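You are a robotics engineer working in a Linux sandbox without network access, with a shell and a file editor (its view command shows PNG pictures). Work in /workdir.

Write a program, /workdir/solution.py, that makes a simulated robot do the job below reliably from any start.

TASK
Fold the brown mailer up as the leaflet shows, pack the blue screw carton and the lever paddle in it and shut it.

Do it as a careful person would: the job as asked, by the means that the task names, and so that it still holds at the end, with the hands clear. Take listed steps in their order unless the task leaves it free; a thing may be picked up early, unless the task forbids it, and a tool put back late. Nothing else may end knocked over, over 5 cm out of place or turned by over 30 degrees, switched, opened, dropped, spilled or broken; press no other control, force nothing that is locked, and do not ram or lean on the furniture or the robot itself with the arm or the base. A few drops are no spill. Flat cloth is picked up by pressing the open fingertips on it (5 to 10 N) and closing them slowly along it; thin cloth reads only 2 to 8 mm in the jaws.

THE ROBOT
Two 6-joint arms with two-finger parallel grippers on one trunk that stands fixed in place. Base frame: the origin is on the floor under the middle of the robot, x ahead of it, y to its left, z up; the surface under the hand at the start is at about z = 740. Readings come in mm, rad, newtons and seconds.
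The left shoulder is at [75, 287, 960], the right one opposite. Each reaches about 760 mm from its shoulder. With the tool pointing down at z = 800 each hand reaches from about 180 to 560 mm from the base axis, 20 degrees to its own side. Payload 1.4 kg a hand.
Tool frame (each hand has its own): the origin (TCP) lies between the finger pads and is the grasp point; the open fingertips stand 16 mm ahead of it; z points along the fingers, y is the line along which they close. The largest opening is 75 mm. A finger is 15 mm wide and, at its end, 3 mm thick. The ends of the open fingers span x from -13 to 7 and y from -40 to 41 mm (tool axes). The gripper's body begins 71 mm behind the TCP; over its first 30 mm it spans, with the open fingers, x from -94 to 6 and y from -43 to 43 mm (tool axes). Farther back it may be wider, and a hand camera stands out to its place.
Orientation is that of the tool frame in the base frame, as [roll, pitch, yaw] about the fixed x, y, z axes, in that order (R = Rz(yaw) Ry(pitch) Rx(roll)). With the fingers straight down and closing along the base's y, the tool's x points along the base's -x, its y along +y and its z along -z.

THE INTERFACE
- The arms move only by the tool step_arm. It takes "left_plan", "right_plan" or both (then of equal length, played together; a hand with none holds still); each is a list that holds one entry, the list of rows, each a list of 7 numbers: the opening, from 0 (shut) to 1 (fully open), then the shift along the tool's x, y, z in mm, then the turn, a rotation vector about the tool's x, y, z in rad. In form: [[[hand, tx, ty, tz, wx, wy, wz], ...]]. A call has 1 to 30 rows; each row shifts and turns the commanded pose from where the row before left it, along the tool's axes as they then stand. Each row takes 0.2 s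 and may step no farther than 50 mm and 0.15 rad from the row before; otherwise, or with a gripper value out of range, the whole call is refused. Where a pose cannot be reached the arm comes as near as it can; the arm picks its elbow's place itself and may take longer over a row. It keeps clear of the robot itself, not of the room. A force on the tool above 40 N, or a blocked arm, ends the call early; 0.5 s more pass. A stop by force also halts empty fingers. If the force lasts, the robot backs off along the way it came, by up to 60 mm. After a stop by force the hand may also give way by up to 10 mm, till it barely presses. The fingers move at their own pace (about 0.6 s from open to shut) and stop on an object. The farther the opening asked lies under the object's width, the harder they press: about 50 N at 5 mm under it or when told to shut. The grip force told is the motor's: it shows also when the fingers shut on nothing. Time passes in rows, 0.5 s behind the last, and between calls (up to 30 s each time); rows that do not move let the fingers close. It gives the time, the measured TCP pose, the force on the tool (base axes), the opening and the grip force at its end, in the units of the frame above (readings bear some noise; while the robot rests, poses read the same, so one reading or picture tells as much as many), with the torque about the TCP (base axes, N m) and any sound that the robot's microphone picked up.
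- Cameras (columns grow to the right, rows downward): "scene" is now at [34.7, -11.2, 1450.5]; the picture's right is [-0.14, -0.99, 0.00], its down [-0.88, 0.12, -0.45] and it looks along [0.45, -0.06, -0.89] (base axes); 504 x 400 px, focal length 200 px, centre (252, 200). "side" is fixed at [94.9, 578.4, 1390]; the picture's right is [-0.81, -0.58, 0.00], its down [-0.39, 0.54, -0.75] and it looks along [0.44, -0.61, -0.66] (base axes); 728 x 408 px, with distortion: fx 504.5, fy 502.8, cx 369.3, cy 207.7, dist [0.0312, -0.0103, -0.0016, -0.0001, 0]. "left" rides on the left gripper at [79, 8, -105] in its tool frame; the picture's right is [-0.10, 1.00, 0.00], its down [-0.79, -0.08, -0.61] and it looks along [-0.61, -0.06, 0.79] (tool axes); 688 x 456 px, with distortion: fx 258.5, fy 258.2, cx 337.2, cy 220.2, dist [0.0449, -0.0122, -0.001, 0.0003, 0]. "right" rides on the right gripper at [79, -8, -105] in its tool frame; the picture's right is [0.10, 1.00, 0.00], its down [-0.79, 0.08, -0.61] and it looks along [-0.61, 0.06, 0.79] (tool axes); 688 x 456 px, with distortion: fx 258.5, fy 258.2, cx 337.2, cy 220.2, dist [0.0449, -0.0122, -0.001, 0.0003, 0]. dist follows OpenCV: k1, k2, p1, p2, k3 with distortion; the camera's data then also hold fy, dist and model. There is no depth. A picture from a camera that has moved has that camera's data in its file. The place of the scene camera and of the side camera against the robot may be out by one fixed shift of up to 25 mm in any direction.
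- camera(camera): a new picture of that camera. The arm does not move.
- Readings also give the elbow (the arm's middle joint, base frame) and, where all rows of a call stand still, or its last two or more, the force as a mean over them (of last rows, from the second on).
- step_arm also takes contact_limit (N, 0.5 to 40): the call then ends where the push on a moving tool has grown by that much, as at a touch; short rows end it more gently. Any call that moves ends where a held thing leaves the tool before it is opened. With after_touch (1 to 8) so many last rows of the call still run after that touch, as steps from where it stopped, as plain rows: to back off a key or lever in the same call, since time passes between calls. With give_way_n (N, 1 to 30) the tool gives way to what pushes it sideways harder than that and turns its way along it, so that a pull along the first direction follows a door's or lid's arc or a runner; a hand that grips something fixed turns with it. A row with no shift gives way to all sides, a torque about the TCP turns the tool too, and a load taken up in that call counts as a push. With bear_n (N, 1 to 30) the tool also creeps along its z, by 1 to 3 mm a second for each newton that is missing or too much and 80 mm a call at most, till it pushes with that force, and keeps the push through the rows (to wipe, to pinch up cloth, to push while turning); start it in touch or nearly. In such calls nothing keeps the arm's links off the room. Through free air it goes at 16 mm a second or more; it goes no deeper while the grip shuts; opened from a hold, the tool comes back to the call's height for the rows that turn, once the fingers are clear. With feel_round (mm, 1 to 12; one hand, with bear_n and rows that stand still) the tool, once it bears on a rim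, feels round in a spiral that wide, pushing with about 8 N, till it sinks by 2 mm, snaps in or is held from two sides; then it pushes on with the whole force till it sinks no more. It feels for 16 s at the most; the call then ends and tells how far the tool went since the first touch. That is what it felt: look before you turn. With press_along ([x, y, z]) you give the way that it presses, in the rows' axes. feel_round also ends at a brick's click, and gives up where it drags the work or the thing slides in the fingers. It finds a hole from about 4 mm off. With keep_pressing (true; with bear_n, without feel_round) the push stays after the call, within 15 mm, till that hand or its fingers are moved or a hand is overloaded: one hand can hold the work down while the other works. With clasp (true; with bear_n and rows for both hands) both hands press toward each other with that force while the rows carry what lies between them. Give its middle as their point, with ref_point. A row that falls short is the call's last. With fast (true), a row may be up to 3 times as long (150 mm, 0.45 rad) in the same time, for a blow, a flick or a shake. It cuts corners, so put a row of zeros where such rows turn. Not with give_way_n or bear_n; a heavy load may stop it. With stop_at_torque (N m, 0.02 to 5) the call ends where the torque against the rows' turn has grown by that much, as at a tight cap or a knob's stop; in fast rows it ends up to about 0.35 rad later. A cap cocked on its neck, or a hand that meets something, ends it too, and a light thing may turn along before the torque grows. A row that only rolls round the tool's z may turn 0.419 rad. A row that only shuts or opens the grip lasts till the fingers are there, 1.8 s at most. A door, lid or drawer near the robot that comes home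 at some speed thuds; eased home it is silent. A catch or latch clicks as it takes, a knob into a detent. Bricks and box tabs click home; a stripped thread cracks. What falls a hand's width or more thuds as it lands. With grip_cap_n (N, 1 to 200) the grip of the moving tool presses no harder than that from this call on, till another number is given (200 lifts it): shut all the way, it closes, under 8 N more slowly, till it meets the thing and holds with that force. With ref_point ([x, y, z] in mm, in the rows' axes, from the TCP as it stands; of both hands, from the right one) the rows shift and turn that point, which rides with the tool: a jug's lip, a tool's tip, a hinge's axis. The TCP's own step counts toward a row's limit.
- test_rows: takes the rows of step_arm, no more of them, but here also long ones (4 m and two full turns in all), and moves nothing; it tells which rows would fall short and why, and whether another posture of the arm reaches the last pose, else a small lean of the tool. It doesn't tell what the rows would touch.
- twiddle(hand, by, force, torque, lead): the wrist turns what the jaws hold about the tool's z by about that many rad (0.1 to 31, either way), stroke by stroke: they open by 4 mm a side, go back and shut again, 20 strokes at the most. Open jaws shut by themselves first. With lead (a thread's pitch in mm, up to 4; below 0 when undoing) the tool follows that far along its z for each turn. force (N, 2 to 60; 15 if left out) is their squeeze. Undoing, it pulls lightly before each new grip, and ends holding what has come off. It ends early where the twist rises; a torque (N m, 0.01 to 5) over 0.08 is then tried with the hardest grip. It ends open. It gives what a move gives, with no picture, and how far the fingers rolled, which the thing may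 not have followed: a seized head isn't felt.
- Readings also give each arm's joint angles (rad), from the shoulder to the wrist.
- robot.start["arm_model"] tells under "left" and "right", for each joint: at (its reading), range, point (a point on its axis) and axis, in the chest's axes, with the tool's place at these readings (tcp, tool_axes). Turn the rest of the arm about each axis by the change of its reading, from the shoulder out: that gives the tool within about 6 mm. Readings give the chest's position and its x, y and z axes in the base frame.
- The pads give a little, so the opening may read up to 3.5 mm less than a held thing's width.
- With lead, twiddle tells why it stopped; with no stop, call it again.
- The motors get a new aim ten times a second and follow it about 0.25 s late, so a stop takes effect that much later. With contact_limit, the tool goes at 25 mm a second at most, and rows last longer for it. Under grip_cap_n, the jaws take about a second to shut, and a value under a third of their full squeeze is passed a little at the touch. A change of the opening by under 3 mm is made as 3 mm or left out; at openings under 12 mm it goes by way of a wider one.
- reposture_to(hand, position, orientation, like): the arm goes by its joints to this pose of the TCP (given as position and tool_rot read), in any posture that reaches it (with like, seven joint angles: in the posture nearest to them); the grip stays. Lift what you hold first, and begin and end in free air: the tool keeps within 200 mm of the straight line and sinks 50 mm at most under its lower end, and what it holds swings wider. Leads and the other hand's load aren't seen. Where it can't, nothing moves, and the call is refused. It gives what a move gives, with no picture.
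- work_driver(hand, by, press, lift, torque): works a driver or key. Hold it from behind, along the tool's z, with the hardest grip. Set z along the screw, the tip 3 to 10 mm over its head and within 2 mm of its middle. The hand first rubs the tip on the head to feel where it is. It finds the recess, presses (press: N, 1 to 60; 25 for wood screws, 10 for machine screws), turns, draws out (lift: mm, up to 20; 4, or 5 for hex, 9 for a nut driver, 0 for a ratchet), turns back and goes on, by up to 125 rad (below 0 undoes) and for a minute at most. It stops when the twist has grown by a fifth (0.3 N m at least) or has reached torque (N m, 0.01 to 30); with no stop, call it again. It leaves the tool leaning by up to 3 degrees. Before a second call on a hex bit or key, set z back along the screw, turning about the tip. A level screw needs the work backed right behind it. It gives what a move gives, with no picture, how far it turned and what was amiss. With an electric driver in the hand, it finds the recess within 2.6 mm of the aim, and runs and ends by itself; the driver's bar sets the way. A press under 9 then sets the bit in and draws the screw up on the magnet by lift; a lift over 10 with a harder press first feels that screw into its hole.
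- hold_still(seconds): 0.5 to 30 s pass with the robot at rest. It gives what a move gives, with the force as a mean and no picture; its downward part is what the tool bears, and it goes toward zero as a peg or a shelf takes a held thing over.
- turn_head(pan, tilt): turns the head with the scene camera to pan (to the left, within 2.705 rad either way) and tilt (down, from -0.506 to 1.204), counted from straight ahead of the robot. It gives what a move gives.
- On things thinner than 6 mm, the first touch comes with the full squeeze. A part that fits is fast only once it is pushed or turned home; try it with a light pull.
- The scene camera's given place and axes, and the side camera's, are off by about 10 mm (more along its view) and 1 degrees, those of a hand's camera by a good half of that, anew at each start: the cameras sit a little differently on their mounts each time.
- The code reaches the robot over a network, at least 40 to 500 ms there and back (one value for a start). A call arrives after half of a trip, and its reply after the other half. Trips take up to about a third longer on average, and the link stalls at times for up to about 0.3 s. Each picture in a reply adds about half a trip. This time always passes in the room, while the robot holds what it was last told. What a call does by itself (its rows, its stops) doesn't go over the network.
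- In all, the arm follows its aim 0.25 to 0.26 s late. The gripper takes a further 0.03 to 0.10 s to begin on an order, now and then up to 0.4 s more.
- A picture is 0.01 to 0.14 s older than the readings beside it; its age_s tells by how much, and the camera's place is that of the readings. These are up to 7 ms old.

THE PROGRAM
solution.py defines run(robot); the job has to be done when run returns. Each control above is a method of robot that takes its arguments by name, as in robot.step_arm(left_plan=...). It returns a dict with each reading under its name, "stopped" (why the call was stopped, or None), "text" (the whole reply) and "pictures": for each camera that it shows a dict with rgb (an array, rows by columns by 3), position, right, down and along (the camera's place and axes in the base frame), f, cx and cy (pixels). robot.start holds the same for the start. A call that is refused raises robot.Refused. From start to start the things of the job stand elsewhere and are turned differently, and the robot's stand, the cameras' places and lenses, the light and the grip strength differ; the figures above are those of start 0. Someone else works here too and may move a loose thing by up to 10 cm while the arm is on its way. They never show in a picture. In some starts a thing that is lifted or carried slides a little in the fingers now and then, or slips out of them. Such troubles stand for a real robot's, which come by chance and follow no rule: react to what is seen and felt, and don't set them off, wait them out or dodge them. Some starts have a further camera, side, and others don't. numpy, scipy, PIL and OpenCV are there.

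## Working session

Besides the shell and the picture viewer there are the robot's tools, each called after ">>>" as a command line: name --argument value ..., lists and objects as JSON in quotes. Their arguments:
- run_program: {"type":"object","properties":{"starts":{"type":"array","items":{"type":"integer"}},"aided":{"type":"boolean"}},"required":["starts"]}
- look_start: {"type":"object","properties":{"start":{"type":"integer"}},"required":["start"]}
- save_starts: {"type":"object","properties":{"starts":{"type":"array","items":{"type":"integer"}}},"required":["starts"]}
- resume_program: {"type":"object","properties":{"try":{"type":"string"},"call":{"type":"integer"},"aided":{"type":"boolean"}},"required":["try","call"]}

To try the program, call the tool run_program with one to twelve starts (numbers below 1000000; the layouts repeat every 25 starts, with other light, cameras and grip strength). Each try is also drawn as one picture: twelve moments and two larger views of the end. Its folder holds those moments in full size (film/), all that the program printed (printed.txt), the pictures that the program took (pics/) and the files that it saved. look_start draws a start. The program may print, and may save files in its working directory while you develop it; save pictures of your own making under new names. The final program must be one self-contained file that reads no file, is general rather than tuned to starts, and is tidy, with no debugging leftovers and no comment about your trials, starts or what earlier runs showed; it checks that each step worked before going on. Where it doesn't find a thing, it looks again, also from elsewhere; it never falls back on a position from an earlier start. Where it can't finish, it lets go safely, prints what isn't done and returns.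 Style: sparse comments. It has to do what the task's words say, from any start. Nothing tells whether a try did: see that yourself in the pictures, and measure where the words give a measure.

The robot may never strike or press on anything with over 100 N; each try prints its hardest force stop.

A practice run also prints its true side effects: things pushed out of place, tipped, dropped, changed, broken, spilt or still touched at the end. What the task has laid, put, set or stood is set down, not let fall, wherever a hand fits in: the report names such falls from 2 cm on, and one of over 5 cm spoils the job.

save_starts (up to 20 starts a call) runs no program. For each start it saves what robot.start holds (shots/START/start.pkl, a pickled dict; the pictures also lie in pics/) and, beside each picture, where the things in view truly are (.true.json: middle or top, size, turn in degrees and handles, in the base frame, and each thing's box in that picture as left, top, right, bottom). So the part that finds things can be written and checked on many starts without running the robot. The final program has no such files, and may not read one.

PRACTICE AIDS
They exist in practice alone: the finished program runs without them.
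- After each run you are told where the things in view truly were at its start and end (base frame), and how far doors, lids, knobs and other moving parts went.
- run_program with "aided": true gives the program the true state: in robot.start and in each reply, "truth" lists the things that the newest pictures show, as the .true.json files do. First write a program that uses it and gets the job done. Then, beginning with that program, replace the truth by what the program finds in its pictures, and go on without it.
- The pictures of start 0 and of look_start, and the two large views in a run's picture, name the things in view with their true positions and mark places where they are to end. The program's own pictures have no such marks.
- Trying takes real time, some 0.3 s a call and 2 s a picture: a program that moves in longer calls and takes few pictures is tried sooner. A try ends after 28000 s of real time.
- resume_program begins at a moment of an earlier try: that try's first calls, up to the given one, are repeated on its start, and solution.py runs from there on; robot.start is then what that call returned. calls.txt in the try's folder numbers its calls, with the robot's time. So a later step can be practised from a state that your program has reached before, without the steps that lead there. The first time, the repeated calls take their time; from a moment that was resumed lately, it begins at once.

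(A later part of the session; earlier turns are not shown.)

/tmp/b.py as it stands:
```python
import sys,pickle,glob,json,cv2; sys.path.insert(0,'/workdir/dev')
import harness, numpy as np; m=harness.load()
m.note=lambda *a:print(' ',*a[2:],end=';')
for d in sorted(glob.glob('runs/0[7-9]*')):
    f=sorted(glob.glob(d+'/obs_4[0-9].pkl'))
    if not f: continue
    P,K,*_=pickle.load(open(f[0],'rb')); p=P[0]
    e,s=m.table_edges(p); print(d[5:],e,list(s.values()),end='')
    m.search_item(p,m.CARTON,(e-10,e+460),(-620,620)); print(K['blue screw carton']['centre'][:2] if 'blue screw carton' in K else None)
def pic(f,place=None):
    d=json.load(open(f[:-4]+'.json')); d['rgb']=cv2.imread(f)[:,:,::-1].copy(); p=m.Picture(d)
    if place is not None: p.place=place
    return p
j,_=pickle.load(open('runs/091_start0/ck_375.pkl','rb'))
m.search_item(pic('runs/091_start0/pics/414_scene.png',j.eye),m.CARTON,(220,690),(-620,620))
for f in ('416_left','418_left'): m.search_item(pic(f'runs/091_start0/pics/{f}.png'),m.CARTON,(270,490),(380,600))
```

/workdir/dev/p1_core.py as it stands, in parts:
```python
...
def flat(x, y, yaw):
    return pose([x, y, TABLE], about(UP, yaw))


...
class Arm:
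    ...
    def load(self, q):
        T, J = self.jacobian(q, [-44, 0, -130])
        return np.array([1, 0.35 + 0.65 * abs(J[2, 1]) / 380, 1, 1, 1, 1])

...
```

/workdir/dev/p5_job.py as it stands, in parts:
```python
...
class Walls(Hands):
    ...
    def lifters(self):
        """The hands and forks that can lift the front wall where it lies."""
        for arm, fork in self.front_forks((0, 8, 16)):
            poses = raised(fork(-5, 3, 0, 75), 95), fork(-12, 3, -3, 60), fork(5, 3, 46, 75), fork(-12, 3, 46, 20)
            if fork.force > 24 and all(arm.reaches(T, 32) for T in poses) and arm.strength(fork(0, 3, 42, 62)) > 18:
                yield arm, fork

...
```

>>> run_program --starts '[46,47,48,49,44,30,28,35]' --aided true

```text
start 46: the program ran to its end; ended at 934 s after 475 calls; force stops 1, the hardest at 40 N; side effects: none; picture: runs/105_start46/film.png
truly, at the start (base frame, mm): brown mailer middle [474.0, -111.0, 741.0], turned -98.0 degrees; blue screw carton middle [452.0, 204.0, 750.0], turned -177.0 degrees; brown mailer inside top [478.0, -112.0, 743.0], turned -98.0 degrees; lever paddle middle [512.0, -486.0, 748.0], turned -46.0 degrees; brown mailer right front ear middle [371.0, -212.0, 741.0], turned to -0.0 degrees (shut 90.0, open 0.0); brown mailer left front ear middle [404.0, 15.0, 741.0], turned to -0.0 degrees (shut 90.0, open 0.0); brown mailer front wall middle [387.0, -98.0, 741.0], turned to 0.0 degrees (shut 90.0, open 0.0); brown mailer right outer wall middle [456.0, -236.0, 741.0], turned to -0.0 degrees (shut 90.0, open 0.0); brown mailer right wall top middle [451.0, -272.0, 741.0], turned to 0.0 degrees (shut 90.0, open 0.0); brown mailer left outer wall middle [493.0, 13.0, 741.0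], turned to -0.0 degrees (shut 90.0, open 0.0); brown mailer right inner wall middle [446.0, -306.0, 741.0], turned to 0.0 degrees (shut 90.0, open 0.0); brown mailer left wall top middle [498.0, 49.0, 741.0], turned to 0.0 degrees (shut 90.0, open 0.0); brown mailer left inner wall middle [503.0, 84.0, 741.0], turned to 0.0 degrees (shut 90.0, open 0.0); brown mailer right back ear middle [544.0, -238.0, 741.0], turned to 0.0 degrees (shut 90.0, open 0.0); brown mailer back wall middle [563.0, -124.0, 741.0], turned to -0.0 degrees (shut 90.0, open 0.0); brown mailer left back ear middle [578.0, -10.0, 741.0], turned to 0.0 degrees (shut 90.0, open 0.0)
truly, at the end (base frame, mm): brown mailer middle [488.0, -14.0, 741.0], turned -86.0 degrees; blue screw carton middle [483.0, 20.0, 753.0], turned 179.0 degrees; brown mailer inside top [492.0, -13.0, 743.0], turned -86.0 degrees; lever paddle middle [489.0, -53.0, 751.0], turned 3.0 degrees; brown mailer right front ear middle [463.0, -106.0, 773.0], turned to 89.5 degrees (shut 90.0, open 0.0); brown mailer right wall top middle [495.0, -104.0, 806.0], turned to 91.2 degrees (shut 90.0, open 0.0)
truly, parts that move: brown mailer right front ear turns from 90 (shut) to 0 (open) degrees: -0 at the start, -68.3 to 155.2 on the way, 89.5 at the end; brown mailer left front ear turns from 90 (shut) to 0 (open) degrees: -0 at the start, -62.5 to 156.3 on the way, 89.5 at the end; brown mailer front wall turns from 90 (shut) to 0 (open) degrees: 0 at the start, 0 to 158.1 on the way, 89.4 at the end; brown mailer right outer wall turns from 90 (shut) to 0 (open) degrees: -0 at the start, -0.4 to 90.4 on the way, 89.6 at the end; brown mailer right wall top turns from 90 (shut) to 0 (open) degrees: 0 at the start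, -0.4 to 93.3 on the way, 91.2 at the end; brown mailer left outer wall turns from 90 (shut) to 0 (open) degrees: -0 at the start, -0.1 to 90.7 on the way, 89.6 at the end; brown mailer right inner wall turns from 90 (shut) to 0 (open) degrees: 0 at the start, 0 to 114.1 on the way, 88.2 at the end; brown mailer left wall top turns from 90 (shut) to 0 (open) degrees: 0 at the start, 0 to 87.1 on the way, 86.9 at the end

start 47: the program ran to its end; ended at 181 s after 104 calls; force stops 0; side effects: none; picture: runs/105_start47/film.png
truly, at the start (base frame, mm): brown mailer middle [512.0, -150.0, 741.0], turned 151.0 degrees; blue screw carton middle [454.0, 175.0, 750.0], turned -38.0 degrees; brown mailer inside top [510.0, -153.0, 743.0], turned 151.0 degrees; lever paddle middle [456.0, -500.0, 748.0], turned 20.0 degrees; brown mailer right inner wall middle [340.0, -53.0, 741.0], turned to 0.0 degrees (shut 90.0, open 0.0); brown mailer right wall top middle [371.0, -70.0, 741.0], turned to 0.0 degrees (shut 90.0, open 0.0); brown mailer right outer wall middle [402.0, -88.0, 741.0], turned to -0.0 degrees (shut 90.0, open 0.0); brown mailer right front ear middle [455.0, -17.0, 741.0], turned to -0.0 degrees (shut 90.0, open 0.0); brown mailer right back ear middle [369.0, -170.0, 741.0], turned to 0.0 degrees (shut 90.0, open 0.0); brown mailer right lid wing middle [333.0, -251.0, 741.0], turned to 0.0 degrees (shut 90.0, open 0.0); brown mailer tuck flap middle [384.0, -376.0, 741.0], turned to -0.0 degrees (shut 90.0, open 0.0); brown mailer front wall middle [556.0, -73.0, 741.0], turned to 0.0 degrees (shut 90.0, open 0.0); brown mailer back wall middle [468.0, -227.0, 741.0], turned to -0.0 degrees (shut 90.0, open 0.0);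 brown mailer lid middle [425.0, -304.0, 741.0], turned to -0.0 degrees (shut 90.0, open 0.0); brown mailer left lid wing middle [517.0, -356.0, 741.0], turned to 0.0 degrees (shut 90.0, open 0.0)
truly, at the end (base frame, mm): brown mailer middle [384.0, -56.0, 742.0], turned 169.0 degrees; blue screw carton middle [387.0, 396.0, 750.0], turned 2.0 degrees; brown mailer inside top [383.0, -60.0, 743.0], turned 169.0 degrees; lever paddle middle [456.0, -500.0, 748.0], turned 20.0 degrees; brown mailer tuck flap middle [336.0, -312.0, 742.0], turned to -0.0 degrees (shut 90.0, open 0.0); brown mailer lid middle [351.0, -230.0, 742.0], turned to 0.0 degrees (shut 90.0, open 0.0); brown mailer right lid wing middle [247.0, -211.0, 742.0], turned to 0.0 degrees (shut 90.0, open 0.0); brown mailer left lid wing middle [456.0, -250.0, 742.0], turned to 0.0 degrees (shut 90.0, open 0.0); brown mailer back wall middle [368.0, -144.0, 742.0], turned to -0.0 degrees (shut 90.0, open 0.0); brown mailer right back ear middle [255.0, -121.0, 742.0], turned to 0.0 degrees (shut 90.0, open 0.0); brown mailer left back ear middle [481.0, -164.0, 742.0], turned to 0.1 degrees (shut 90.0, open 0.0)
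truly, parts that move: brown mailer right inner wall turns from 90 (shut) to 0 (open) degrees: 0 at the start, 0 to 0 on the way, 0 at the end; brown mailer right wall top turns from 90 (shut) to 0 (open) degrees: 0 at the start, 0 to 0 on the way, -0 at the end; brown mailer right outer wall turns from 90 (shut) to 0 (open) degrees: -0 at the start, -0 to -0 on the way, -0 at the end; brown mailer right front ear turns from 90 (shut) to 0 (open) degrees: -0 at the start, -0 to -0 on the way, 0 at the end; brown mailer right back ear turns from 90 (shut) to 0 (open) degrees: 0 at the start, 0 to 0 on the way, 0 at the end; brown mailer right lid wing turns from 90 (shut) to 0 (open) degrees: 0 at the start, 0 to 0 on the way, 0 at the end; brown mailer tuck flap turns from 90 (shut) to 0 (open) degrees: -0 at the start, -0 to -0 on the way, -0 at the end; brown mailer front wall turns from 90 (shut) to 0 (open) degrees: 0 at the start, 0 to 0 on the way, -0 at the end

start 48: the program ran to its end; ended at 888 s after 479 calls; force stops 1, the hardest at 40 N; side effects: none; picture: runs/105_start48/film.png
truly, at the start (base frame, mm): brown mailer middle [434.0, 96.0, 741.0], turned -130.0 degrees; blue screw carton middle [424.0, 425.0, 750.0], turned -148.0 degrees; brown mailer inside top [437.0, 93.0, 743.0], turned -130.0 degrees; lever paddle middle [398.0, -224.0, 748.0], turned -114.0 degrees; brown mailer left front ear middle [440.0, 240.0, 741.0], turned to -0.0 degrees (shut 90.0, open 0.0); brown mailer right inner wall middle [307.0, -56.0, 741.0], turned to 0.0 degrees (shut 90.0, open 0.0); brown mailer right wall top middle [330.0, -28.0, 741.0], turned to -0.0 degrees (shut 90.0, open 0.0); brown mailer right outer wall middle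 [353.0, -1.0, 741.0], turned to -0.0 degrees (shut 90.0, open 0.0); brown mailer right front ear middle [293.0, 64.0, 741.0], turned to -0.0 degrees (shut 90.0, open 0.0); brown mailer front wall middle [365.0, 153.0, 741.0], turned to 0.0 degrees (shut 90.0, open 0.0); brown mailer right back ear middle [427.0, -49.0, 741.0], turned to 0.0 degrees (shut 90.0, open 0.0); brown mailer left outer wall middle [514.0, 193.0, 741.0], turned to -0.0 degrees (shut 90.0, open 0.0); brown mailer left wall top middle [537.0, 220.0, 741.0], turned to 0.0 degrees (shut 90.0, open 0.0); brown mailer left inner wall middle [560.0, 247.0, 741.0], turned to 0.0 degrees (shut 90.0, open 0.0); brown mailer back wall middle [502.0, 39.0, 741.0], turned to -0.0 degrees (shut 90.0, open 0.0); brown mailer right lid wing middle [501.0, -99.0, 741.0], turned to 0.0 degrees (shut 90.0, open 0.0)
truly, at the end (base frame, mm): brown mailer middle [463.0, -17.0, 741.0], turned -85.0 degrees; blue screw carton middle [467.0, 20.0, 753.0], turned -178.0 degrees; brown mailer inside top [467.0, -17.0, 743.0], turned -85.0 degrees; lever paddle middle [469.0, -55.0, 751.0], turned -179.0 degrees; brown mailer right front ear middle [439.0, -110.0, 773.0], turned to 89.5 degrees (shut 90.0, open 0.0); brown mailer right wall top middle [471.0, -107.0, 807.0], turned to 88.5 degrees (shut 90.0, open 0.0); brown mailer right outer wall middle [471.0, -111.0, 774.0], turned to 89.6 degrees (shut 90.0, open 0.0); brown mailer right inner wall middle [471.0, -104.0, 775.0], turned to 90.9 degrees (shut 90.0, open 0.0)
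truly, parts that move: brown mailer left front ear turns from 90 (shut) to 0 (open) degrees: -0 at the start, -59.5 to 157.1 on the way, 89.5 at the end; brown mailer right inner wall turns from 90 (shut) to 0 (open) degrees: 0 at the start, 0 to 110.8 on the way, 90.9 at the end; brown mailer right wall top turns from 90 (shut) to 0 (open) degrees: -0 at the start, -0 to 89.9 on the way, 88.5 at the end; brown mailer right outer wall turns from 90 (shut) to 0 (open) degrees: -0 at the start, -0.4 to 90.4 on the way, 89.6 at the end; brown mailer right front ear turns from 90 (shut) to 0 (open) degrees: -0 at the start, -66.5 to 153.2 on the way, 89.5 at the end; brown mailer front wall turns from 90 (shut) to 0 (open) degrees: 0 at the start, 0 to 157.5 on the way, 89.3 at the end; brown mailer right back ear turns from 90 (shut) to 0 (open) degrees: 0 at the start, -37.1 to 166.2 on the way, 89.5 at the end; brown mailer left outer wall turns from 90 (shut) to 0 (open) degrees: -0 at the start, -0.3 to 90.5 on the way, 89.6 at the end

start 49: the program ran to its end; ended at 859 s after 463 calls; force stops 0; side effects: none; picture: runs/105_start49/film.png
truly, at the start (base frame, mm): brown mailer middle [446.0, -204.0, 741.0], turned -36.0 degrees; blue screw carton middle [433.0, 177.0, 750.0], turned -47.0 degrees; brown mailer inside top [449.0, -200.0, 743.0], turned -36.0 degrees; lever paddle middle [390.0, -438.0, 748.0], turned -60.0 degrees; brown mailer left inner wall middle [287.0, -88.0, 741.0], turned to 0.0 degrees (shut 90.0, open 0.0); brown mailer left wall top middle [315.0, -109.0, 741.0], turned to 0.0 degrees (shut 90.0, open 0.0); brown mailer left back ear middle [404.0, -65.0, 741.0], turned to 0.0 degrees (shut 90.0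, open 0.0); brown mailer left outer wall middle [344.0, -130.0, 741.0], turned to -0.0 degrees (shut 90.0, open 0.0); brown mailer left lid wing middle [464.0, 2.0, 741.0], turned to 0.0 degrees (shut 90.0, open 0.0); brown mailer left front ear middle [302.0, -207.0, 741.0], turned to -0.0 degrees (shut 90.0, open 0.0); brown mailer back wall middle [499.0, -131.0, 741.0], turned to -0.0 degrees (shut 90.0, open 0.0); brown mailer lid middle [550.0, -61.0, 741.0], turned to -0.0 degrees (shut 90.0, open 0.0); brown mailer front wall middle [394.0, -276.0, 741.0], turned to 0.0 degrees (shut 90.0, open 0.0); brown mailer tuck flap middle [599.0, 7.0, 741.0], turned to -0.0 degrees (shut 90.0, open 0.0); brown mailer right back ear middle [591.0, -200.0, 741.0], turned to 0.0 degrees (shut 90.0, open 0.0); brown mailer right front ear middle [488.0, -342.0, 741.0], turned to -0.0 degrees (shut 90.0, open 0.0)
truly, at the end (base frame, mm): brown mailer middle [478.0, -19.0, 741.0], turned -86.0 degrees; blue screw carton middle [477.0, 12.0, 753.0], turned 5.0 degrees; brown mailer inside top [482.0, -19.0, 743.0], turned -86.0 degrees; lever paddle middle [485.0, -56.0, 751.0], turned 5.0 degrees; brown mailer right front ear middle [453.0, -111.0, 773.0], turned to 89.5 degrees (shut 90.0, open 0.0); brown mailer right wall top middle [485.0, -109.0, 807.0], turned to 88.9 degrees (shut 90.0, open 0.0); brown mailer right outer wall middle [485.0, -112.0, 774.0], turned to 89.6 degrees (shut 90.0, open 0.0)
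truly, parts that move: brown mailer left inner wall turns from 90 (shut) to 0 (open) degrees: 0 at the start, 0 to 110.7 on the way, 91 at the end; brown mailer left wall top turns from 90 (shut) to 0 (open) degrees: 0 at the start, 0 to 99.1 on the way, 88.4 at the end; brown mailer left back ear turns from 90 (shut) to 0 (open) degrees: 0 at the start, -30.1 to 172 on the way, 89.5 at the end; brown mailer left outer wall turns from 90 (shut) to 0 (open) degrees: -0 at the start, -0.2 to 90.5 on the way, 89.6 at the end; brown mailer left lid wing turns from 90 (shut) to 0 (open) degrees: 0 at the start, -0.4 to 172 on the way, 103.2 at the end; brown mailer left front ear turns from 90 (shut) to 0 (open) degrees: -0 at the start, -67.5 to 155.4 on the way, 89.5 at the end; brown mailer back wall turns from 90 (shut) to 0 (open) degrees: -0 at the start, -0 to 147.7 on the way, 90.9 at the end; brown mailer lid turns from 90 (shut) to 0 (open) degrees: -0 at the start, -43.6 to 91.5 on the way, 91.5 at the end

start 44: the program ran to its end; ended at 918 s after 498 calls; force stops 2, the hardest at 40 N; side effects: none; picture: runs/105_start44/film.png
truly, at the start (base frame, mm): brown mailer middle [338.0, -75.0, 741.0], turned -67.0 degrees; blue screw carton middle [257.0, 211.0, 750.0], turned -113.0 degrees; brown mailer inside top [342.0, -73.0, 743.0], turned -67.0 degrees; lever paddle middle [513.0, -335.0, 748.0], turned -167.0 degrees; brown mailer left back ear middle [373.0, 66.0, 741.0], turned to 0.0 degrees (shut 90.0, open 0.0); brown mailer left outer wall middle [288.0, 41.0, 741.0], turned to -0.0 degrees (shut 90.0, open 0.0); brown mailer left wall top middle [274.0, 74.0, 741.0], turned to 0.0 degrees (shut 90.0, open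 0.0); brown mailer left inner wall middle [260.0, 106.0, 741.0], turned to 0.0 degrees (shut 90.0, open 0.0); brown mailer left lid wing middle [458.0, 93.0, 741.0], turned to 0.0 degrees (shut 90.0, open 0.0); brown mailer left front ear middle [212.0, -4.0, 741.0], turned to -0.0 degrees (shut 90.0, open 0.0); brown mailer back wall middle [420.0, -39.0, 741.0], turned to -0.0 degrees (shut 90.0, open 0.0); brown mailer lid middle [500.0, -4.0, 741.0], turned to -0.0 degrees (shut 90.0, open 0.0); brown mailer front wall middle [257.0, -110.0, 741.0], turned to 0.0 degrees (shut 90.0, open 0.0); brown mailer tuck flap middle [577.0, 29.0, 741.0], turned to -0.0 degrees (shut 90.0, open 0.0); brown mailer right back ear middle [464.0, -145.0, 741.0], turned to 0.0 degrees (shut 90.0, open 0.0); brown mailer right outer wall middle [388.0, -190.0, 741.0], turned to -0.0 degrees (shut 90.0, open 0.0)
truly, at the end (base frame, mm): brown mailer middle [476.0, -5.0, 741.0], turned -86.0 degrees; blue screw carton middle [471.0, 29.0, 753.0], turned 3.0 degrees; brown mailer inside top [480.0, -4.0, 743.0], turned -86.0 degrees; lever paddle middle [479.0, -44.0, 751.0], turned -175.0 degrees; brown mailer right front ear middle [451.0, -97.0, 773.0], turned to 89.5 degrees (shut 90.0, open 0.0); brown mailer right wall top middle [483.0, -95.0, 807.0], turned to 84.1 degrees (shut 90.0, open 0.0); brown mailer right outer wall middle [483.0, -98.0, 774.0], turned to 89.6 degrees (shut 90.0, open 0.0)
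truly, parts that move: brown mailer left back ear turns from 90 (shut) to 0 (open) degrees: 0 at the start, -73.2 to 172 on the way, 89.5 at the end; brown mailer left outer wall turns from 90 (shut) to 0 (open) degrees: -0 at the start, -0.2 to 90.6 on the way, 89.6 at the end; brown mailer left wall top turns from 90 (shut) to 0 (open) degrees: 0 at the start, -0.3 to 98.5 on the way, 86.2 at the end; brown mailer left inner wall turns from 90 (shut) to 0 (open) degrees: 0 at the start, 0 to 110.7 on the way, 93.2 at the end; brown mailer left lid wing turns from 90 (shut) to 0 (open) degrees: 0 at the start, -0.8 to 172 on the way, 103.2 at the end; brown mailer left front ear turns from 90 (shut) to 0 (open) degrees: -0 at the start, -69.1 to 149.7 on the way, 89.5 at the end; brown mailer back wall turns from 90 (shut) to 0 (open) degrees: -0 at the start, -0 to 159.8 on the way, 90.9 at the end; brown mailer lid turns from 90 (shut) to 0 (open) degrees: -0 at the start, -60.3 to 91.5 on the way, 91.5 at the end

start 30: the program ran to its end; ended at 851 s after 472 calls; force stops 3, the hardest at 40 N; side effects: none; picture: runs/105_start30/film.png
truly, at the start (base frame, mm): brown mailer middle [333.0, 52.0, 741.0], turned -64.0 degrees; blue screw carton middle [319.0, 394.0, 750.0], turned 158.0 degrees; brown mailer inside top [336.0, 54.0, 743.0], turned -64.0 degrees; lever paddle middle [400.0, -252.0, 748.0], turned 44.0 degrees; brown mailer right front ear middle [305.0, -90.0, 741.0], turned to -0.0 degrees (shut 90.0, open 0.0); brown mailer front wall middle [253.0, 13.0, 741.0], turned to 0.0 degrees (shut 90.0, open 0.0); brown mailer left back ear middle [361.0, 194.0, 741.0], turned to 0.0 degrees (shut 90.0, open 0.0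); brown mailer left inner wall middle [246.0, 229.0, 741.0], turned to 0.0 degrees (shut 90.0, open 0.0); brown mailer left wall top middle [261.0, 197.0, 741.0], turned to 0.0 degrees (shut 90.0, open 0.0); brown mailer left outer wall middle [277.0, 165.0, 741.0], turned to -0.0 degrees (shut 90.0, open 0.0); brown mailer right outer wall middle [388.0, -61.0, 741.0], turned to -0.0 degrees (shut 90.0, open 0.0); brown mailer right wall top middle [404.0, -93.0, 741.0], turned to 0.0 degrees (shut 90.0, open 0.0); brown mailer left lid wing middle [444.0, 225.0, 741.0], turned to 0.0 degrees (shut 90.0, open 0.0); brown mailer right inner wall middle [419.0, -125.0, 741.0], turned to 0.0 degrees (shut 90.0, open 0.0); brown mailer left front ear middle [203.0, 116.0, 741.0], turned to -0.0 degrees (shut 90.0, open 0.0); brown mailer right back ear middle [462.0, -13.0, 741.0], turned to 0.0 degrees (shut 90.0, open 0.0)
truly, at the end (base frame, mm): brown mailer middle [496.0, -19.0, 741.0], turned -86.0 degrees; blue screw carton middle [496.0, 14.0, 753.0], turned -175.0 degrees; brown mailer inside top [500.0, -19.0, 743.0], turned -86.0 degrees; lever paddle middle [506.0, -55.0, 751.0], turned 1.0 degrees; brown mailer right front ear middle [471.0, -112.0, 773.0], turned to 89.5 degrees (shut 90.0, open 0.0); brown mailer right wall top middle [503.0, -109.0, 807.0], turned to 86.3 degrees (shut 90.0, open 0.0)
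truly, parts that move: brown mailer right front ear turns from 90 (shut) to 0 (open) degrees: -0 at the start, -62.7 to 152.1 on the way, 89.5 at the end; brown mailer front wall turns from 90 (shut) to 0 (open) degrees: 0 at the start, 0 to 158.2 on the way, 89.3 at the end; brown mailer left back ear turns from 90 (shut) to 0 (open) degrees: 0 at the start, -28 to 169.4 on the way, 89.5 at the end; brown mailer left inner wall turns from 90 (shut) to 0 (open) degrees: 0 at the start, 0 to 110.5 on the way, 90.2 at the end; brown mailer left wall top turns from 90 (shut) to 0 (open) degrees: 0 at the start, -0.5 to 99 on the way, 89.2 at the end; brown mailer left outer wall turns from 90 (shut) to 0 (open) degrees: -0 at the start, -0.5 to 90.5 on the way, 89.6 at the end; brown mailer right outer wall turns from 90 (shut) to 0 (open) degrees: -0 at the start, -0.1 to 90.4 on the way, 89.6 at the end; brown mailer right wall top turns from 90 (shut) to 0 (open) degrees: 0 at the start, -0.3 to 87.7 on the way, 86.3 at the end

start 28: the program ran to its end; ended at 966 s after 486 calls; force stops 0; side effects: none; picture: runs/105_start28/film.png
truly, at the start (base frame, mm): brown mailer middle [449.0, -89.0, 741.0], turned -79.0 degrees; blue screw carton middle [570.0, 259.0, 750.0], turned 81.0 degrees; brown mailer inside top [453.0, -88.0, 743.0], turned -79.0 degrees; lever paddle middle [362.0, -327.0, 748.0], turned 29.0 degrees; brown mailer right front ear middle [384.0, -218.0, 741.0], turned to -0.0 degrees (shut 90.0, open 0.0); brown mailer left inner wall middle [412.0, 105.0, 741.0], turned to 0.0 degrees (shut 90.0, open 0.0); brown mailer left front ear middle [341.0, 8.0, 741.0], turned to -0.0 degrees (shut 90.0, open 0.0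); brown mailer front wall middle [361.0, -105.0, 741.0], turned to 0.0 degrees (shut 90.0, open 0.0); brown mailer left wall top middle [419.0, 70.0, 741.0], turned to 0.0 degrees (shut 90.0, open 0.0); brown mailer left outer wall middle [425.0, 35.0, 741.0], turned to -0.0 degrees (shut 90.0, open 0.0); brown mailer right outer wall middle [472.0, -213.0, 741.0], turned to -0.0 degrees (shut 90.0, open 0.0); brown mailer right wall top middle [478.0, -248.0, 741.0], turned to 0.0 degrees (shut 90.0, open 0.0); brown mailer right inner wall middle [485.0, -283.0, 741.0], turned to 0.0 degrees (shut 90.0, open 0.0); brown mailer left back ear middle [514.0, 40.0, 741.0], turned to 0.0 degrees (shut 90.0, open 0.0); brown mailer right back ear middle [556.0, -186.0, 741.0], turned to 0.0 degrees (shut 90.0, open 0.0); brown mailer back wall middle [536.0, -73.0, 741.0], turned to -0.0 degrees (shut 90.0, open 0.0)
truly, at the end (base frame, mm): brown mailer middle [478.0, -6.0, 741.0], turned -84.0 degrees; blue screw carton middle [473.0, 29.0, 753.0], turned 6.0 degrees; brown mailer inside top [482.0, -5.0, 743.0], turned -84.0 degrees; lever paddle middle [488.0, -40.0, 751.0], turned 4.0 degrees; brown mailer left wall top middle [468.0, 84.0, 807.0], turned to 89.8 degrees (shut 90.0, open 0.0); brown mailer left front ear middle [436.0, 80.0, 773.0], turned to 89.5 degrees (shut 90.0, open 0.0); brown mailer right front ear middle [457.0, -99.0, 773.0], turned to 89.5 degrees (shut 90.0, open 0.0); brown mailer right wall top middle [488.0, -95.0, 807.0], turned to 83.7 degrees (shut 90.0, open 0.0)
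truly, parts that move: brown mailer right front ear turns from 90 (shut) to 0 (open) degrees: -0 at the start, -60.1 to 154.8 on the way, 89.5 at the end; brown mailer left inner wall turns from 90 (shut) to 0 (open) degrees: 0 at the start, 0 to 105.7 on the way, 89.6 at the end; brown mailer left front ear turns from 90 (shut) to 0 (open) degrees: -0 at the start, -66.6 to 152.2 on the way, 89.5 at the end; brown mailer front wall turns from 90 (shut) to 0 (open) degrees: 0 at the start, 0 to 157.5 on the way, 89.3 at the end; brown mailer left wall top turns from 90 (shut) to 0 (open) degrees: 0 at the start, 0 to 98.7 on the way, 89.8 at the end; brown mailer left outer wall turns from 90 (shut) to 0 (open) degrees: -0 at the start, -0.3 to 90.6 on the way, 89.6 at the end; brown mailer right outer wall turns from 90 (shut) to 0 (open) degrees: -0 at the start, -0.1 to 90.4 on the way, 89.6 at the end; brown mailer right wall top turns from 90 (shut) to 0 (open) degrees: 0 at the start, -0.1 to 85.2 on the way, 83.7 at the end

start 35: the program ran to its end; ended at 1122 s after 499 calls; force stops 0; side effects: none; picture: runs/105_start35/film.png
truly, at the start (base frame, mm): brown mailer middle [544.0, -71.0, 741.0], turned 136.0 degrees; blue screw carton middle [516.0, 201.0, 750.0], turned 173.0 degrees; brown mailer inside top [541.0, -74.0, 743.0], turned 136.0 degrees; lever paddle middle [454.0, -538.0, 748.0], turned -157.0 degrees; brown mailer tuck flap middle [363.0, -258.0, 741.0], turned to -0.0 degrees (shut 90.0, open 0.0); brown mailer right inner wall middle [402.0, 66.0, 741.0], turned to 0.0 degrees (shut 90.0, open 0.0); brown mailer left lid wing middle [497.0, -272.0, 741.0], turned to 0.0 degrees (shut 90.0, open 0.0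); brown mailer right wall top middle [428.0, 42.0, 741.0], turned to 0.0 degrees (shut 90.0, open 0.0)
truly, at the end (base frame, mm): brown mailer middle [484.0, -14.0, 741.0], turned -85.0 degrees; blue screw carton middle [476.0, 23.0, 753.0], turned -174.0 degrees; brown mailer inside top [488.0, -14.0, 743.0], turned -85.0 degrees; lever paddle middle [491.0, -53.0, 751.0], turned -175.0 degrees; brown mailer right front ear middle [460.0, -106.0, 773.0], turned to 89.5 degrees (shut 90.0, open 0.0); brown mailer right wall top middle [491.0, -104.0, 807.0], turned to 84.6 degrees (shut 90.0, open 0.0)
truly, parts that move: brown mailer tuck flap turns from 90 (shut) to 0 (open) degrees: -0 at the start, -0 to 125.1 on the way, 88.1 at the end; brown mailer right inner wall turns from 90 (shut) to 0 (open) degrees: 0 at the start, 0 to 115 on the way, 94.7 at the end; brown mailer left lid wing turns from 90 (shut) to 0 (open) degrees: 0 at the start, -1.2 to 172 on the way, 103.2 at the end; brown mailer right wall top turns from 90 (shut) to 0 (open) degrees: 0 at the start, -0.4 to 86.1 on the way, 84.6 at the end; brown mailer lid turns from 90 (shut) to 0 (open) degrees: -0 at the start, -43.4 to 91.5 on the way, 91.5 at the end; brown mailer right lid wing turns from 90 (shut) to 0 (open) degrees: 0 at the start, 0 to 172 on the way, 103.1 at the end; brown mailer left back ear turns from 90 (shut) to 0 (open) degrees: 0 at the start, -33.2 to 172 on the way, 89.5 at the end; brown mailer back wall turns from 90 (shut) to 0 (open) degrees: -0 at the start, -0 to 148.3 on the way, 90.9 at the end
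```

```bash
cd /workdir && python b.py 8; python b.py 105_47 0-2 220 | tail -32
```

```text
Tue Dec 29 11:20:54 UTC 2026
105_start47 
  ~~~~~~~~^^^^^^^
  File "/workdir/dev/p5_job.py", line 817, in ensure
  raise Failed(f"could not {what}")
  prog.Failed: could not move the mailer within reach

105_start30 [2@168 39 F2] [3@191 48] [4@216 28] [5@258 81 -21] [6@298 91 81] [7@326 87 78] [8@398 88 80 67 82 F1] [9@468 87 82 62 85] [10@574 87 92 90] [11@654 89 90 90 86] [12@685] [13@714] [14@810 172 103 69 42] [15@851 92 88 103 103]
105_start49 [0.4@142 x2] [2@188 45] [3@210 46] [4@237 29] [5@279 82 -21] [6@319 91 82] [7@349 87 78] [8@413 90 82 67 85] [9@479 86 83 62 83] [10@584 90 89 90] [11@657 88 91 90 89] [12@689] [13@722] [14@817 172 103 68 41] [15@859 92 88 103 103]
105_start48 [2@170 44] [3@191 48] [4@220 30] [5@263 83 -23] [6@303 91 83] [7@334 89 79] [8@405 90 84 72 85 F1] [9@479 87 82 63 84] [10@590 90 90 90] [11@668 90 90 90 89] [12@703] [13@740] [14@841 172 103 69 44] [15@888 92 88 103 103]
105_start44 [0.4@144 x2] [2@201 48 F1] [3@222 48] [4@249 29] [5@292 87 -28] [6@333 91 87] [7@362 88 84] [8@433 91 87 80 89] [9@505 87 83 67 89] [10@622 85 94 90 F1] [11@704 86 93 90 84] [12@736] [13@771] [14@872 172 103 67 42] [15@918 92 88 103 103]
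105_start46 [2@177 50 F1] [3@201 50] [4@227 26] [5@272 81 -21] [6@315 92 81] [7@346 87 78] [8@416 87 84 64 82] [9@484 86 83 61 83] [10@608 92 87 90] [11@717 87 92 90 91] [12@751] [13@788] [14@888 172 103 68 43] [15@934 92 88 103 103]
105_start28 [2@215 29] [3@241 49] [4@268 30] [5@313 83 -22] [6@356 92 83] [7@386 90 79] [8@455 91 82 72 82] [9@532 88 83 62 85] [10@651 85 95 90] [11@734 90 90 90 84] [12@772] [13@811] [14@920 172 103 64 43] [15@966 92 88 103 103]
105_start35 [0.4@192 x3] [2@255 47] [3@280 48] [4@311 29] [5@361 83 -22] [6@408 93 83] [7@440 89 79] [8@524 92 83 71 85] [9@607 88 84 66 87] [10@762 86 93 90] [11@864 88 91 90 85] [12@906] [13@949] [14@1070 172 103 70 43] [15@1122 92 88 103 103]
#79 obs err [0.8 1.1] 0.8 moved [-10.5   9.4] -5.4 share 85  | 
== move the mailer within reach call 79 t 137.5
shove right [-35.  292.5   0. ] [ 360.7 -369.1  740. ] [ 400.8 -339.9  740. ] [ 0.  0. -1.] -> [390.6 -45.5] -94.8
#81 obs err [0.8 1.1] 0.8 moved [-0.1  0. ] -0.0 share 85  | 
#85 shoved | box -1 -1 -1 |  | tip -44 292 -0 off 25 22 3 F -23 -11 -13 o0 g42
#88 obs err [0.8 1.6] 0.8 moved [ 2.5 16. ] -6.5 share 84  | 
== move the mailer within reach call 88 t 152.4
shove right [-35.  292.5   0. ] [ 360.8 -368.6  740. ] [ 400.9 -339.5  740. ] [ 0.  0. -1.] -> [390.6 -45. ] -94.8
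#90 obs err [0.8 1.6] 0.9 moved [0.1 0. ] 0.1 share 85  | 
#93 shoved | box -1 -2 -1 |  | tip -43 295 -0 off 25 25 3 F -21 -10 -12 o0 g42
#96 obs err [0.8 1.6] 0.9 moved [ 2.5 16.4] -6.5 share 86  | 
== move the mailer within reach call 96 t 167.2
shove right [-35.  292.5   0. ] [ 360.9 -368.6  740. ] [ 401.  -339.4  740. ] [ 0.  0. -1.] -> [390.5 -45. ] -94.8
#98 obs err [0.8 1.6] 0.9 moved [0.  0.1] 0.0 share 86  | 
#101 shoved | box -1 -2 -1 |  | tip -42 294 -0 off 27 24 3 F -22 -12 -13 o0 g42
#104 obs err [0.9 1.6] 0.9 moved [ 2.5 16.5] -6.5 share 85  | 
Traceback (most recent call last):
  File "/workdir/dev/harness.py", line 71, in run
    try: f(robot)
         ~^^^^^^^
  File "solution.py", line 6, in run
    j=begin(robot,m); go(j)
                      ~~^^^
  File "/workdir/dev/harness.py", line 119, in go
    note('STEP',k); j.ensure(*step)
                    ~~~~~~~~^^^^^^^
  File "/workdir/dev/p5_job.py", line 817, in ensure
    raise Failed(f"could not {what}")
prog.Failed: could not move the mailer within reach

== end call 104 t 181.2
```

```bash
cd /workdir && grep -h -A3 "^shove" runs/09[4-9]*/log.txt runs/10*/log.txt | grep -E "^shove|shoved|obs" | grep -v "moved \[ *-\?0\.[0-9] \+-\?0\.[0-9]* *\]" | cut -c1-150 | head -70; python b.py 105_47 0-2 220 | head -24
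```

```text
shove left [ 108. -121.    0.] [556.5 100.4 740. ] [391.7  52.2 740. ] [ 0.3 -0.1 -0.9] -> [464.9 -92.5] -104.9
#64 obs err [-0. -0.] 0.0 moved [-0. -0.] 0.0 share 96  | 
#67 shoved | box -2 28 7 |  | tip 185 -2 2 off -8 -16 5 F 15 9 -2 o0 g1
#70 obs err [-0.4  0.4] 0.5 moved [-55.8 -14.1] -21.6 share 95  | 
shove left [ 108. -121.    0.] [516.   79.5 740. ] [358.9  10.2 740. ] [ 0.3 -0.1 -0.9] -> [ 450.2 -123.7] -97.5
#75 shoved | box 3 29 9 |  | tip 181 -5 2 off -12 -19 5 F 16 6 -2 o0 g1
#78 obs err [-0.4  0.3] 0.0 moved [-50.7 -15.3] -20.6 share 92  | 
shove right [-144.   86.    0.] [ 601.7 -265.2  740. ] [ 524.1 -145.8  740. ] [ 0.5  0.  -0.9] -> [411.7 -21.4] -107.0
#84 shoved | box 112 -26 9 |  | tip -42 11 3 off -8 -6 6 F 15 10 -2 o0 g37
#87 obs err [0.4 0.4] -0.1 moved [-7.8 18.1] -2.0 share 88  | 
shove right [ 108. -121.    0.] [ 415.5 -279.7  740. ] [ 457.6 -111.6  740. ] [ 0.  0. -1.] -> [396.4  38.6] 70.4
#142 obs err [ 0.6 -0. ] 0.2 moved [-0. -0.] 0.0 share 92  | 
#148 shoved | box -59 91 23 |  | tip 62 75 20 off -0 43 23 F -11 -11 -16 o0 g45
#151 obs err [ 0.9 -0.3] 0.0 moved [  0.3 -42.2] 13.0 share 87  | 
shove right [144.  86.   0.] [ 529.9 -157.3  740. ] [521.7 -43.6 740. ] [ 0.3  0.1 -0.9] -> [395.2  66.6] 18.1
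#64 obs err [-0. -0.] 0.0 moved [-0. -0.] 0.0 share 97  | 
#67 shoved | box -62 -2 5 |  | tip 75 90 -1 off 31 -9 2 F -20 32 -12 o0 g11
#70 obs err [-0.5  0. ] 0.2 moved [24.9 -0.5] -2.3 share 98  | 
shove left [ 108. -121.    0.] [556.6 100.3 740. ] [391.8  52.  740. ] [ 0.3 -0.1 -0.9] -> [465.  -92.7] -104.9
#79 shoved | box -4 29 7 |  | tip 183 -0 3 off -10 -15 6 F 15 8 -3 o0 g8
#82 obs err [-0.   0.3] 0.1 moved [-57.2 -11.7] -22.0 share 93  | 
shove left [ 108. -121.    0.] [517.9  76.7 740. ] [360.3   8.4 740. ] [ 0.3 -0.1 -0.9] -> [ 450.9 -126.1] -97.8
#84 obs err [-0.   0.3] 0.1 moved [ 0.  -0.1] -0.0 share 95  | 
#90 shoved | box 2 30 9 |  | tip 181 -5 3 off -12 -19 6 F 15 7 -3 o0 g8
#93 obs err [-0.1 -0.4] -0.4 moved [-51.2 -14.7] -20.6 share 93  | 
shove right [-144.   86.    0.] [ 601.8 -269.3  740. ] [ 519.2 -141.1  740. ] [ 0.5  0.  -0.9] -> [405.7 -17.6] -106.6
#95 obs err [-0.1 -0.3] -0.4 moved [-0.  0.] -0.0 share 92  | 
#98 shoved | box 127 -26 10 |  | tip -25 5 1 off -1 -8 4 F 14 11 -3 o0 g36
#101 obs err [0.1 0.6] -0.1 moved [-2.6 17.7] -1.5 share 86  | 
shove left [-144.   86.    0.] [538.4 225.6 740. ] [514.   53.4 740. ] [ 0.3 -0.1 -0.9] -> [375.6 -41.4] -24.8
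#78 shoved | box 111 -11 -11 |  | tip -11 99 -1 off -26 -1 2 F 14 18 -12 o0 g0
#81 obs err [-0. -0.] -0.2 moved [-26.  -3.] 0.7 share 93  | 
shove right [144.  86.   0.] [ 561.1 -224.4  740. ] [ 550.8 -100.8  740. ] [ 0.3  0.1 -0.9] -> [422.1   6.8] 19.2
#65 shoved | box -52 -3 5 |  | tip 80 95 2 off 45 -5 5 F -15 23 -13 o0 g1
#68 obs err [-0.2 -0.3] -0.0 moved [43.7 -3.6] -3.2 share 97  | 
shove left [-200.    55.5    0. ] [444.8 175.8 740. ] [317.8 135.3 740. ] [ 0.  0. -1.] -> [398.  -56.1] 38.2
#70 obs err [-0.2 -0.2] -0.0 moved [0. 0.] -0.0 share 97  | 
#73 shoved | box 18 -36 16 |  | tip -190 -45 1 off 6 19 4 F -2 -12 -5 o0 g41
#76 obs err [ 0.6 -0.6] 0.0 moved [ 9.2 -0.5] -5.2 share 97  | 
shove right [144.  86.   0.] [ 529.7 -157.3  740. ] [521.6 -43.6 740. ] [ 0.3  0.1 -0.9] -> [395.2  66.7] 18.1
#65 obs err [0. 0.] 0.0 moved [0. 0.] 0.0 share 98  | 
#68 shoved | box -68 -3 6 |  | tip 67 91 -2 off 23 -8 1 F -14 18 -12 o0 g12
#71 obs err [-0.   0.4] -0.4 moved [19.1 -0.1] -1.8 share 98  | 
shove left [ 108. -121.    0.] [562.9 106.2 740. ] [398.3  57.  740. ] [ 0.3 -0.1 -0.9] -> [472.3 -87.3] -104.6
#62 obs err [-0. -0.] 0.0 moved [-0. -0.] 0.0 share 96  | 
#66 shoved | box -4 29 7 |  | tip 183 0 1 off -10 -14 4 F 16 8 -2 o0 g0
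#69 obs err [-0.5 -0.1] 0.3 moved [-56.9 -11.6] -21.8 share 94  | 
shove left [ 108. -121.    0.] [523.5  82.4 740. ] [366.5  12.8 740. ] [ 0.3 -0.1 -0.9] -> [ 458.2 -121. ] -97.3
#77 shoved | box 1 33 9 |  | tip 180 -4 2 off -13 -18 5 F 15 6 -2 o0 g0
#80 obs err [-0.1 -0.1] 0.3 moved [-50.9 -11.4] -20.1 share 92  | 
shove right [-144.   86.    0.] [ 610.7 -265.3  740. ] [ 526.1 -138.5  740. ] [ 0.5  0.  -0.9] -> [410.5 -16.9] -105.6
#82 obs err [-0.  -0.1] 0.3 moved [0. 0.] 0.0 share 91  | 
#87 shoved | box 127 -28 10 |  | tip -26 4 2 off -1 -8 5 F 12 8 -2 o0 g37
#90 obs err [0.2 0.5] 0.2 moved [-3.1 16. ] -1.8 share 85  | 
shove right [144.  86.   0.] [ 560.9 -224.2  740. ] [541.9 -51.3 740. ] [ 0.5  0.1 -0.9] -> [406.5  47.6] 23.0
#101 obs err [ 0.1 -0. ] -0.0 moved [0. 0.] 0.0 share 95  | 
#104 shoved | box -97 -8 11 |  | tip 24 101 3 off 40 1 6 F -16 20 -14 o0 g3
#107 obs err [-0.4 -0.7] 0.3 moved [40.2 -3.1] -0.7 share 97  | 
shove left [-200.    55.5    0. ] [500.6 276.1 740. ] [335.9 226.2 740. ] [ 0.  0. -1.] -> [426.3  39.4] 41.3
#68 obs err [-0.   0.1] -0.0 moved [-0.   0.1] -0.0 share 97  | 
#74 shoved | box 27 -49 24 |  | tip -185 -85 -1 off -0 17 2 F 1 -12 -5 o0 g34
#77 obs err [ 0.6 -0.4] -0.0 moved [10.6 -4.3] -4.7 share 96  | 
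shove right [144.  86.   0.] [ 489.  -185.8  740. ] [507.2 -14.7 740. ] [ 0.3  0.1 -0.9] -> [341.8  13. ] 49.7
#90 shoved | box -66 8 15 |  | tip 48 135 1 off 40 -36 4 F -12 23 -16 o0 g41
#93 obs err [ 1.3 -0. ] -0.0 moved [  2.  -26.3] -10.2 share 77  | 
shove right [144.  86.   0.] [ 560.3 -224.5  740. ] [541.2 -51.6 740. ] [ 0.5  0.1 -0.9] -> [405.7  47.3] 23.0
#79 obs err [ 0. -0.] 0.0 moved [ 0. -0.] 0.0 share 95  | 
#83 shoved | box -90 -6 10 |  | tip 33 101 2 off 49 1 5 F -17 17 -14 o0 g3
#86 obs err [-0.1 -0.4] 0.7 moved [49.  -3.1] -1.3 share 97  | 
shove left [ 108. -121.    0.] [555.  100.7 740. ] [390.2  52.4 740. ] [ 0.3 -0.1 -0.9] -> [463.5 -92.3] -104.9
== move the screw carton aside call 43 t 67.8
#51 pinched screw carton | box 0 0 0 |  | tip 208 -254 4 off 3 -1 -1 F -3 2 -6 o45 g12
#56 set | box 0 0 0 |  | tip 376 -420 7 off 0 1 3 F -2 0 -12 o45 g12
END 0.0@98
== move the lever paddle aside call 60 t 98.5
END 0.2@100
== move the mailer within reach call 62 t 99.9
shove right [-144.   86.    0.] [ 607.2 -310.2  740. ] [ 517.2 -163.1  740. ] [ 0.5 -0.  -0.9] -> [403.9 -39.4] -106.7
#64 obs err [0.1 0.1] 0.0 moved [0.1 0.1] 0.0 share 94  | 
#67 shoved | box 143 -25 15 |  | tip -12 -5 3 off -5 -9 6 F 12 8 -2 o0 g42
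#70 obs err [0.7 0.8] 0.9 moved [-4.1 24.1] 1.4 share 87  | 
== move the mailer within reach call 70 t 117.8
shove right [-144.  -86.    0.] [575.9 -22.2 740. ] [529.4  19.4 740. ] [ 0.4  0.2 -0.9] -> [377.3 -51.3] -95.9
#72 obs err [0.4 0.7] 0.9 moved [-0.2 -0.1] -0.0 share 72  | 
#76 shoved | box 12 0 3 |  | tip -127 -104 6 off -25 10 9 F 17 10 -4 o0 g41
#79 obs err [0.8 1.1] 0.8 moved [-10.5   9.4] -5.4 share 85  | 
== move the mailer within reach call 79 t 137.5
shove right [-35.  292.5   0. ] [ 360.7 -369.1  740. ] [ 400.8 -339.9  740. ] [ 0.  0. -1.] -> [390.6 -45.5] -94.8
#81 obs err [0.8 1.1] 0.8 moved [-0.1  0. ] -0.0 share 85  | 
#85 shoved | box -1 -1 -1 |  | tip -44 292 -0 off 25 22 3 F -23 -11 -13 o0 g42
#88 obs err [0.8 1.6] 0.8 moved [ 2.5 16. ] -6.5 share 84  | 
== move the mailer within reach call 88 t 152.4
shove right [-35.  292.5   0. ] [ 360.8 -368.6  740. ] [ 400.9 -339.5  740. ] [ 0.  0. -1.] -> [390.6 -45. ] -94.8
#90 obs err [0.8 1.6] 0.9 moved [0.1 0. ] 0.1 share 85  | 
```

```bash
cd /workdir && cat > /tmp/a.py <<'E'
import sys,pickle; sys.path.insert(0,'/workdir/dev')
import numpy as np, harness
from multiprocessing import Pool
m=harness.load()
j,n=pickle.load(open('/workdir/runs/105_start47/ck_62.pkl','rb'))
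for a in j.arms: a.cal=a.PRIOR.copy()
XS=range(340,481,20); YS=range(-200,121,40)
def f(a):
    lam,x,y=a; j.box=m.flat(x,y,lam-90); L=list(j.lifters())
    return f"{sum(a is j.left for a,_ in L)}{sum(a is j.right for a,_ in L)}".replace('00',' .')
with Pool(2) as p:
  for lam in (-120,-100,-80,-60,-40,-20):
    print('lam',lam,list(YS))
    R=p.map(f,[(lam,x,y) for x in XS for y in YS])
    for i,x in enumerate(XS): print(x,' '.join(f'{r:>4}' for r in R[i*len(YS):(i+1)*len(YS)]))
E
time python /tmp/a.py
```

```text
lam -120 [-200, -160, -120, -80, -40, 0, 40, 80, 120]
340   05   03    .    .    .   30   60   70   70
360   03   02    .   10   30   40   70  1 .  1 .
380   04    .    .   10   30   60   70  1 .  110
400   03    .    .   10   20   50   70   90  1 .
420   02    .    .    .   20   50   60   70   90
440    .    .    .    .    .   30   60   70   70
460    .    .    .    .    .   10   40   50   60
480    .    .    .    .    .   10   30   40   40
lam -100 [-200, -160, -120, -80, -40, 0, 40, 80, 120]
340   07   05   04   02    .    .   40   60   70
360   08   06   04   01    .   10   40   60   80
380   09   07   03   01    .   20   50   80  1 .
400   09   06   02    .    .   30   60   80  1 .
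420   09   04   02    .    .   10   30   70   80
440   06   04   01    .    .   10   30   50   70
460   05   03   01    .    .    .   20   50   50
480   04   01    .    .    .    .   10   30   50
lam -80 [-200, -160, -120, -80, -40, 0, 40, 80, 120]
340   06   06   06   03    .    .    .   30   50
360   08   08   07   05   02    .    .   30   60
380  010  010   08   05   03   01    .   30   70
400  011   09   08   05   03    .    .   20   60
420  010   09   07   05   02    .    .   20   60
440   09   07   07   04   01    .    .   10   40
460   07   07   05   03    .    .    .   10   30
480   07   06   04   01    .    .    .    .   10
lam -60 [-200, -160, -120, -80, -40, 0, 40, 80, 120]
340   06   06   06   06   04   01    .    .   50
360   07   07   07   05   03   01    .    .   30
380   09   09   08   07   04   02   01    .   10
400  011  011   09   07   06   03   01    .    .
420  011  010  010   07   06   04   01    .    .
440   08   08   07   07   04   02    .    .    .
460   08   07   07   05   04   01    .    .    .
480   06   06   05   04   02   01    .    .    .
lam -40 [-200, -160, -120, -80, -40, 0, 40, 80, 120]
340   06   06   06   06   04   02   01    .    .
360   08   08   08   07   06   03   02   01    .
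380  011  010  010   09   07   06   03   02    .
400  011  011   09   08   06   05   04   01    .
420   09   09   09   07   05   05   02   01    .
440   06   07   06   05   05   02   01    .    .
460   04   04   05   03   03   02    .    .    .
480   03   03   03   03   01    .    .    .    .
lam -20 [-200, -160, -120, -80, -40, 0, 40, 80, 120]
340   09   09   08   08   06   04   02   01    .
360  011  011  010   09   08   06   04   02    .
380  010  010   09   08   06   04   03   01    .
400   07   07   06   05   04   03   01   01    .
420   04   04   03   03   03   01   01    .    .
440    .   01   02   01   01    .    .    .    .
460    .    .    .    .    .    .    .    .    .
480    .    .    .    .    .    .    .    .    .
real	3m38.472s
user	7m1.726s
sys	0m0.188s
```

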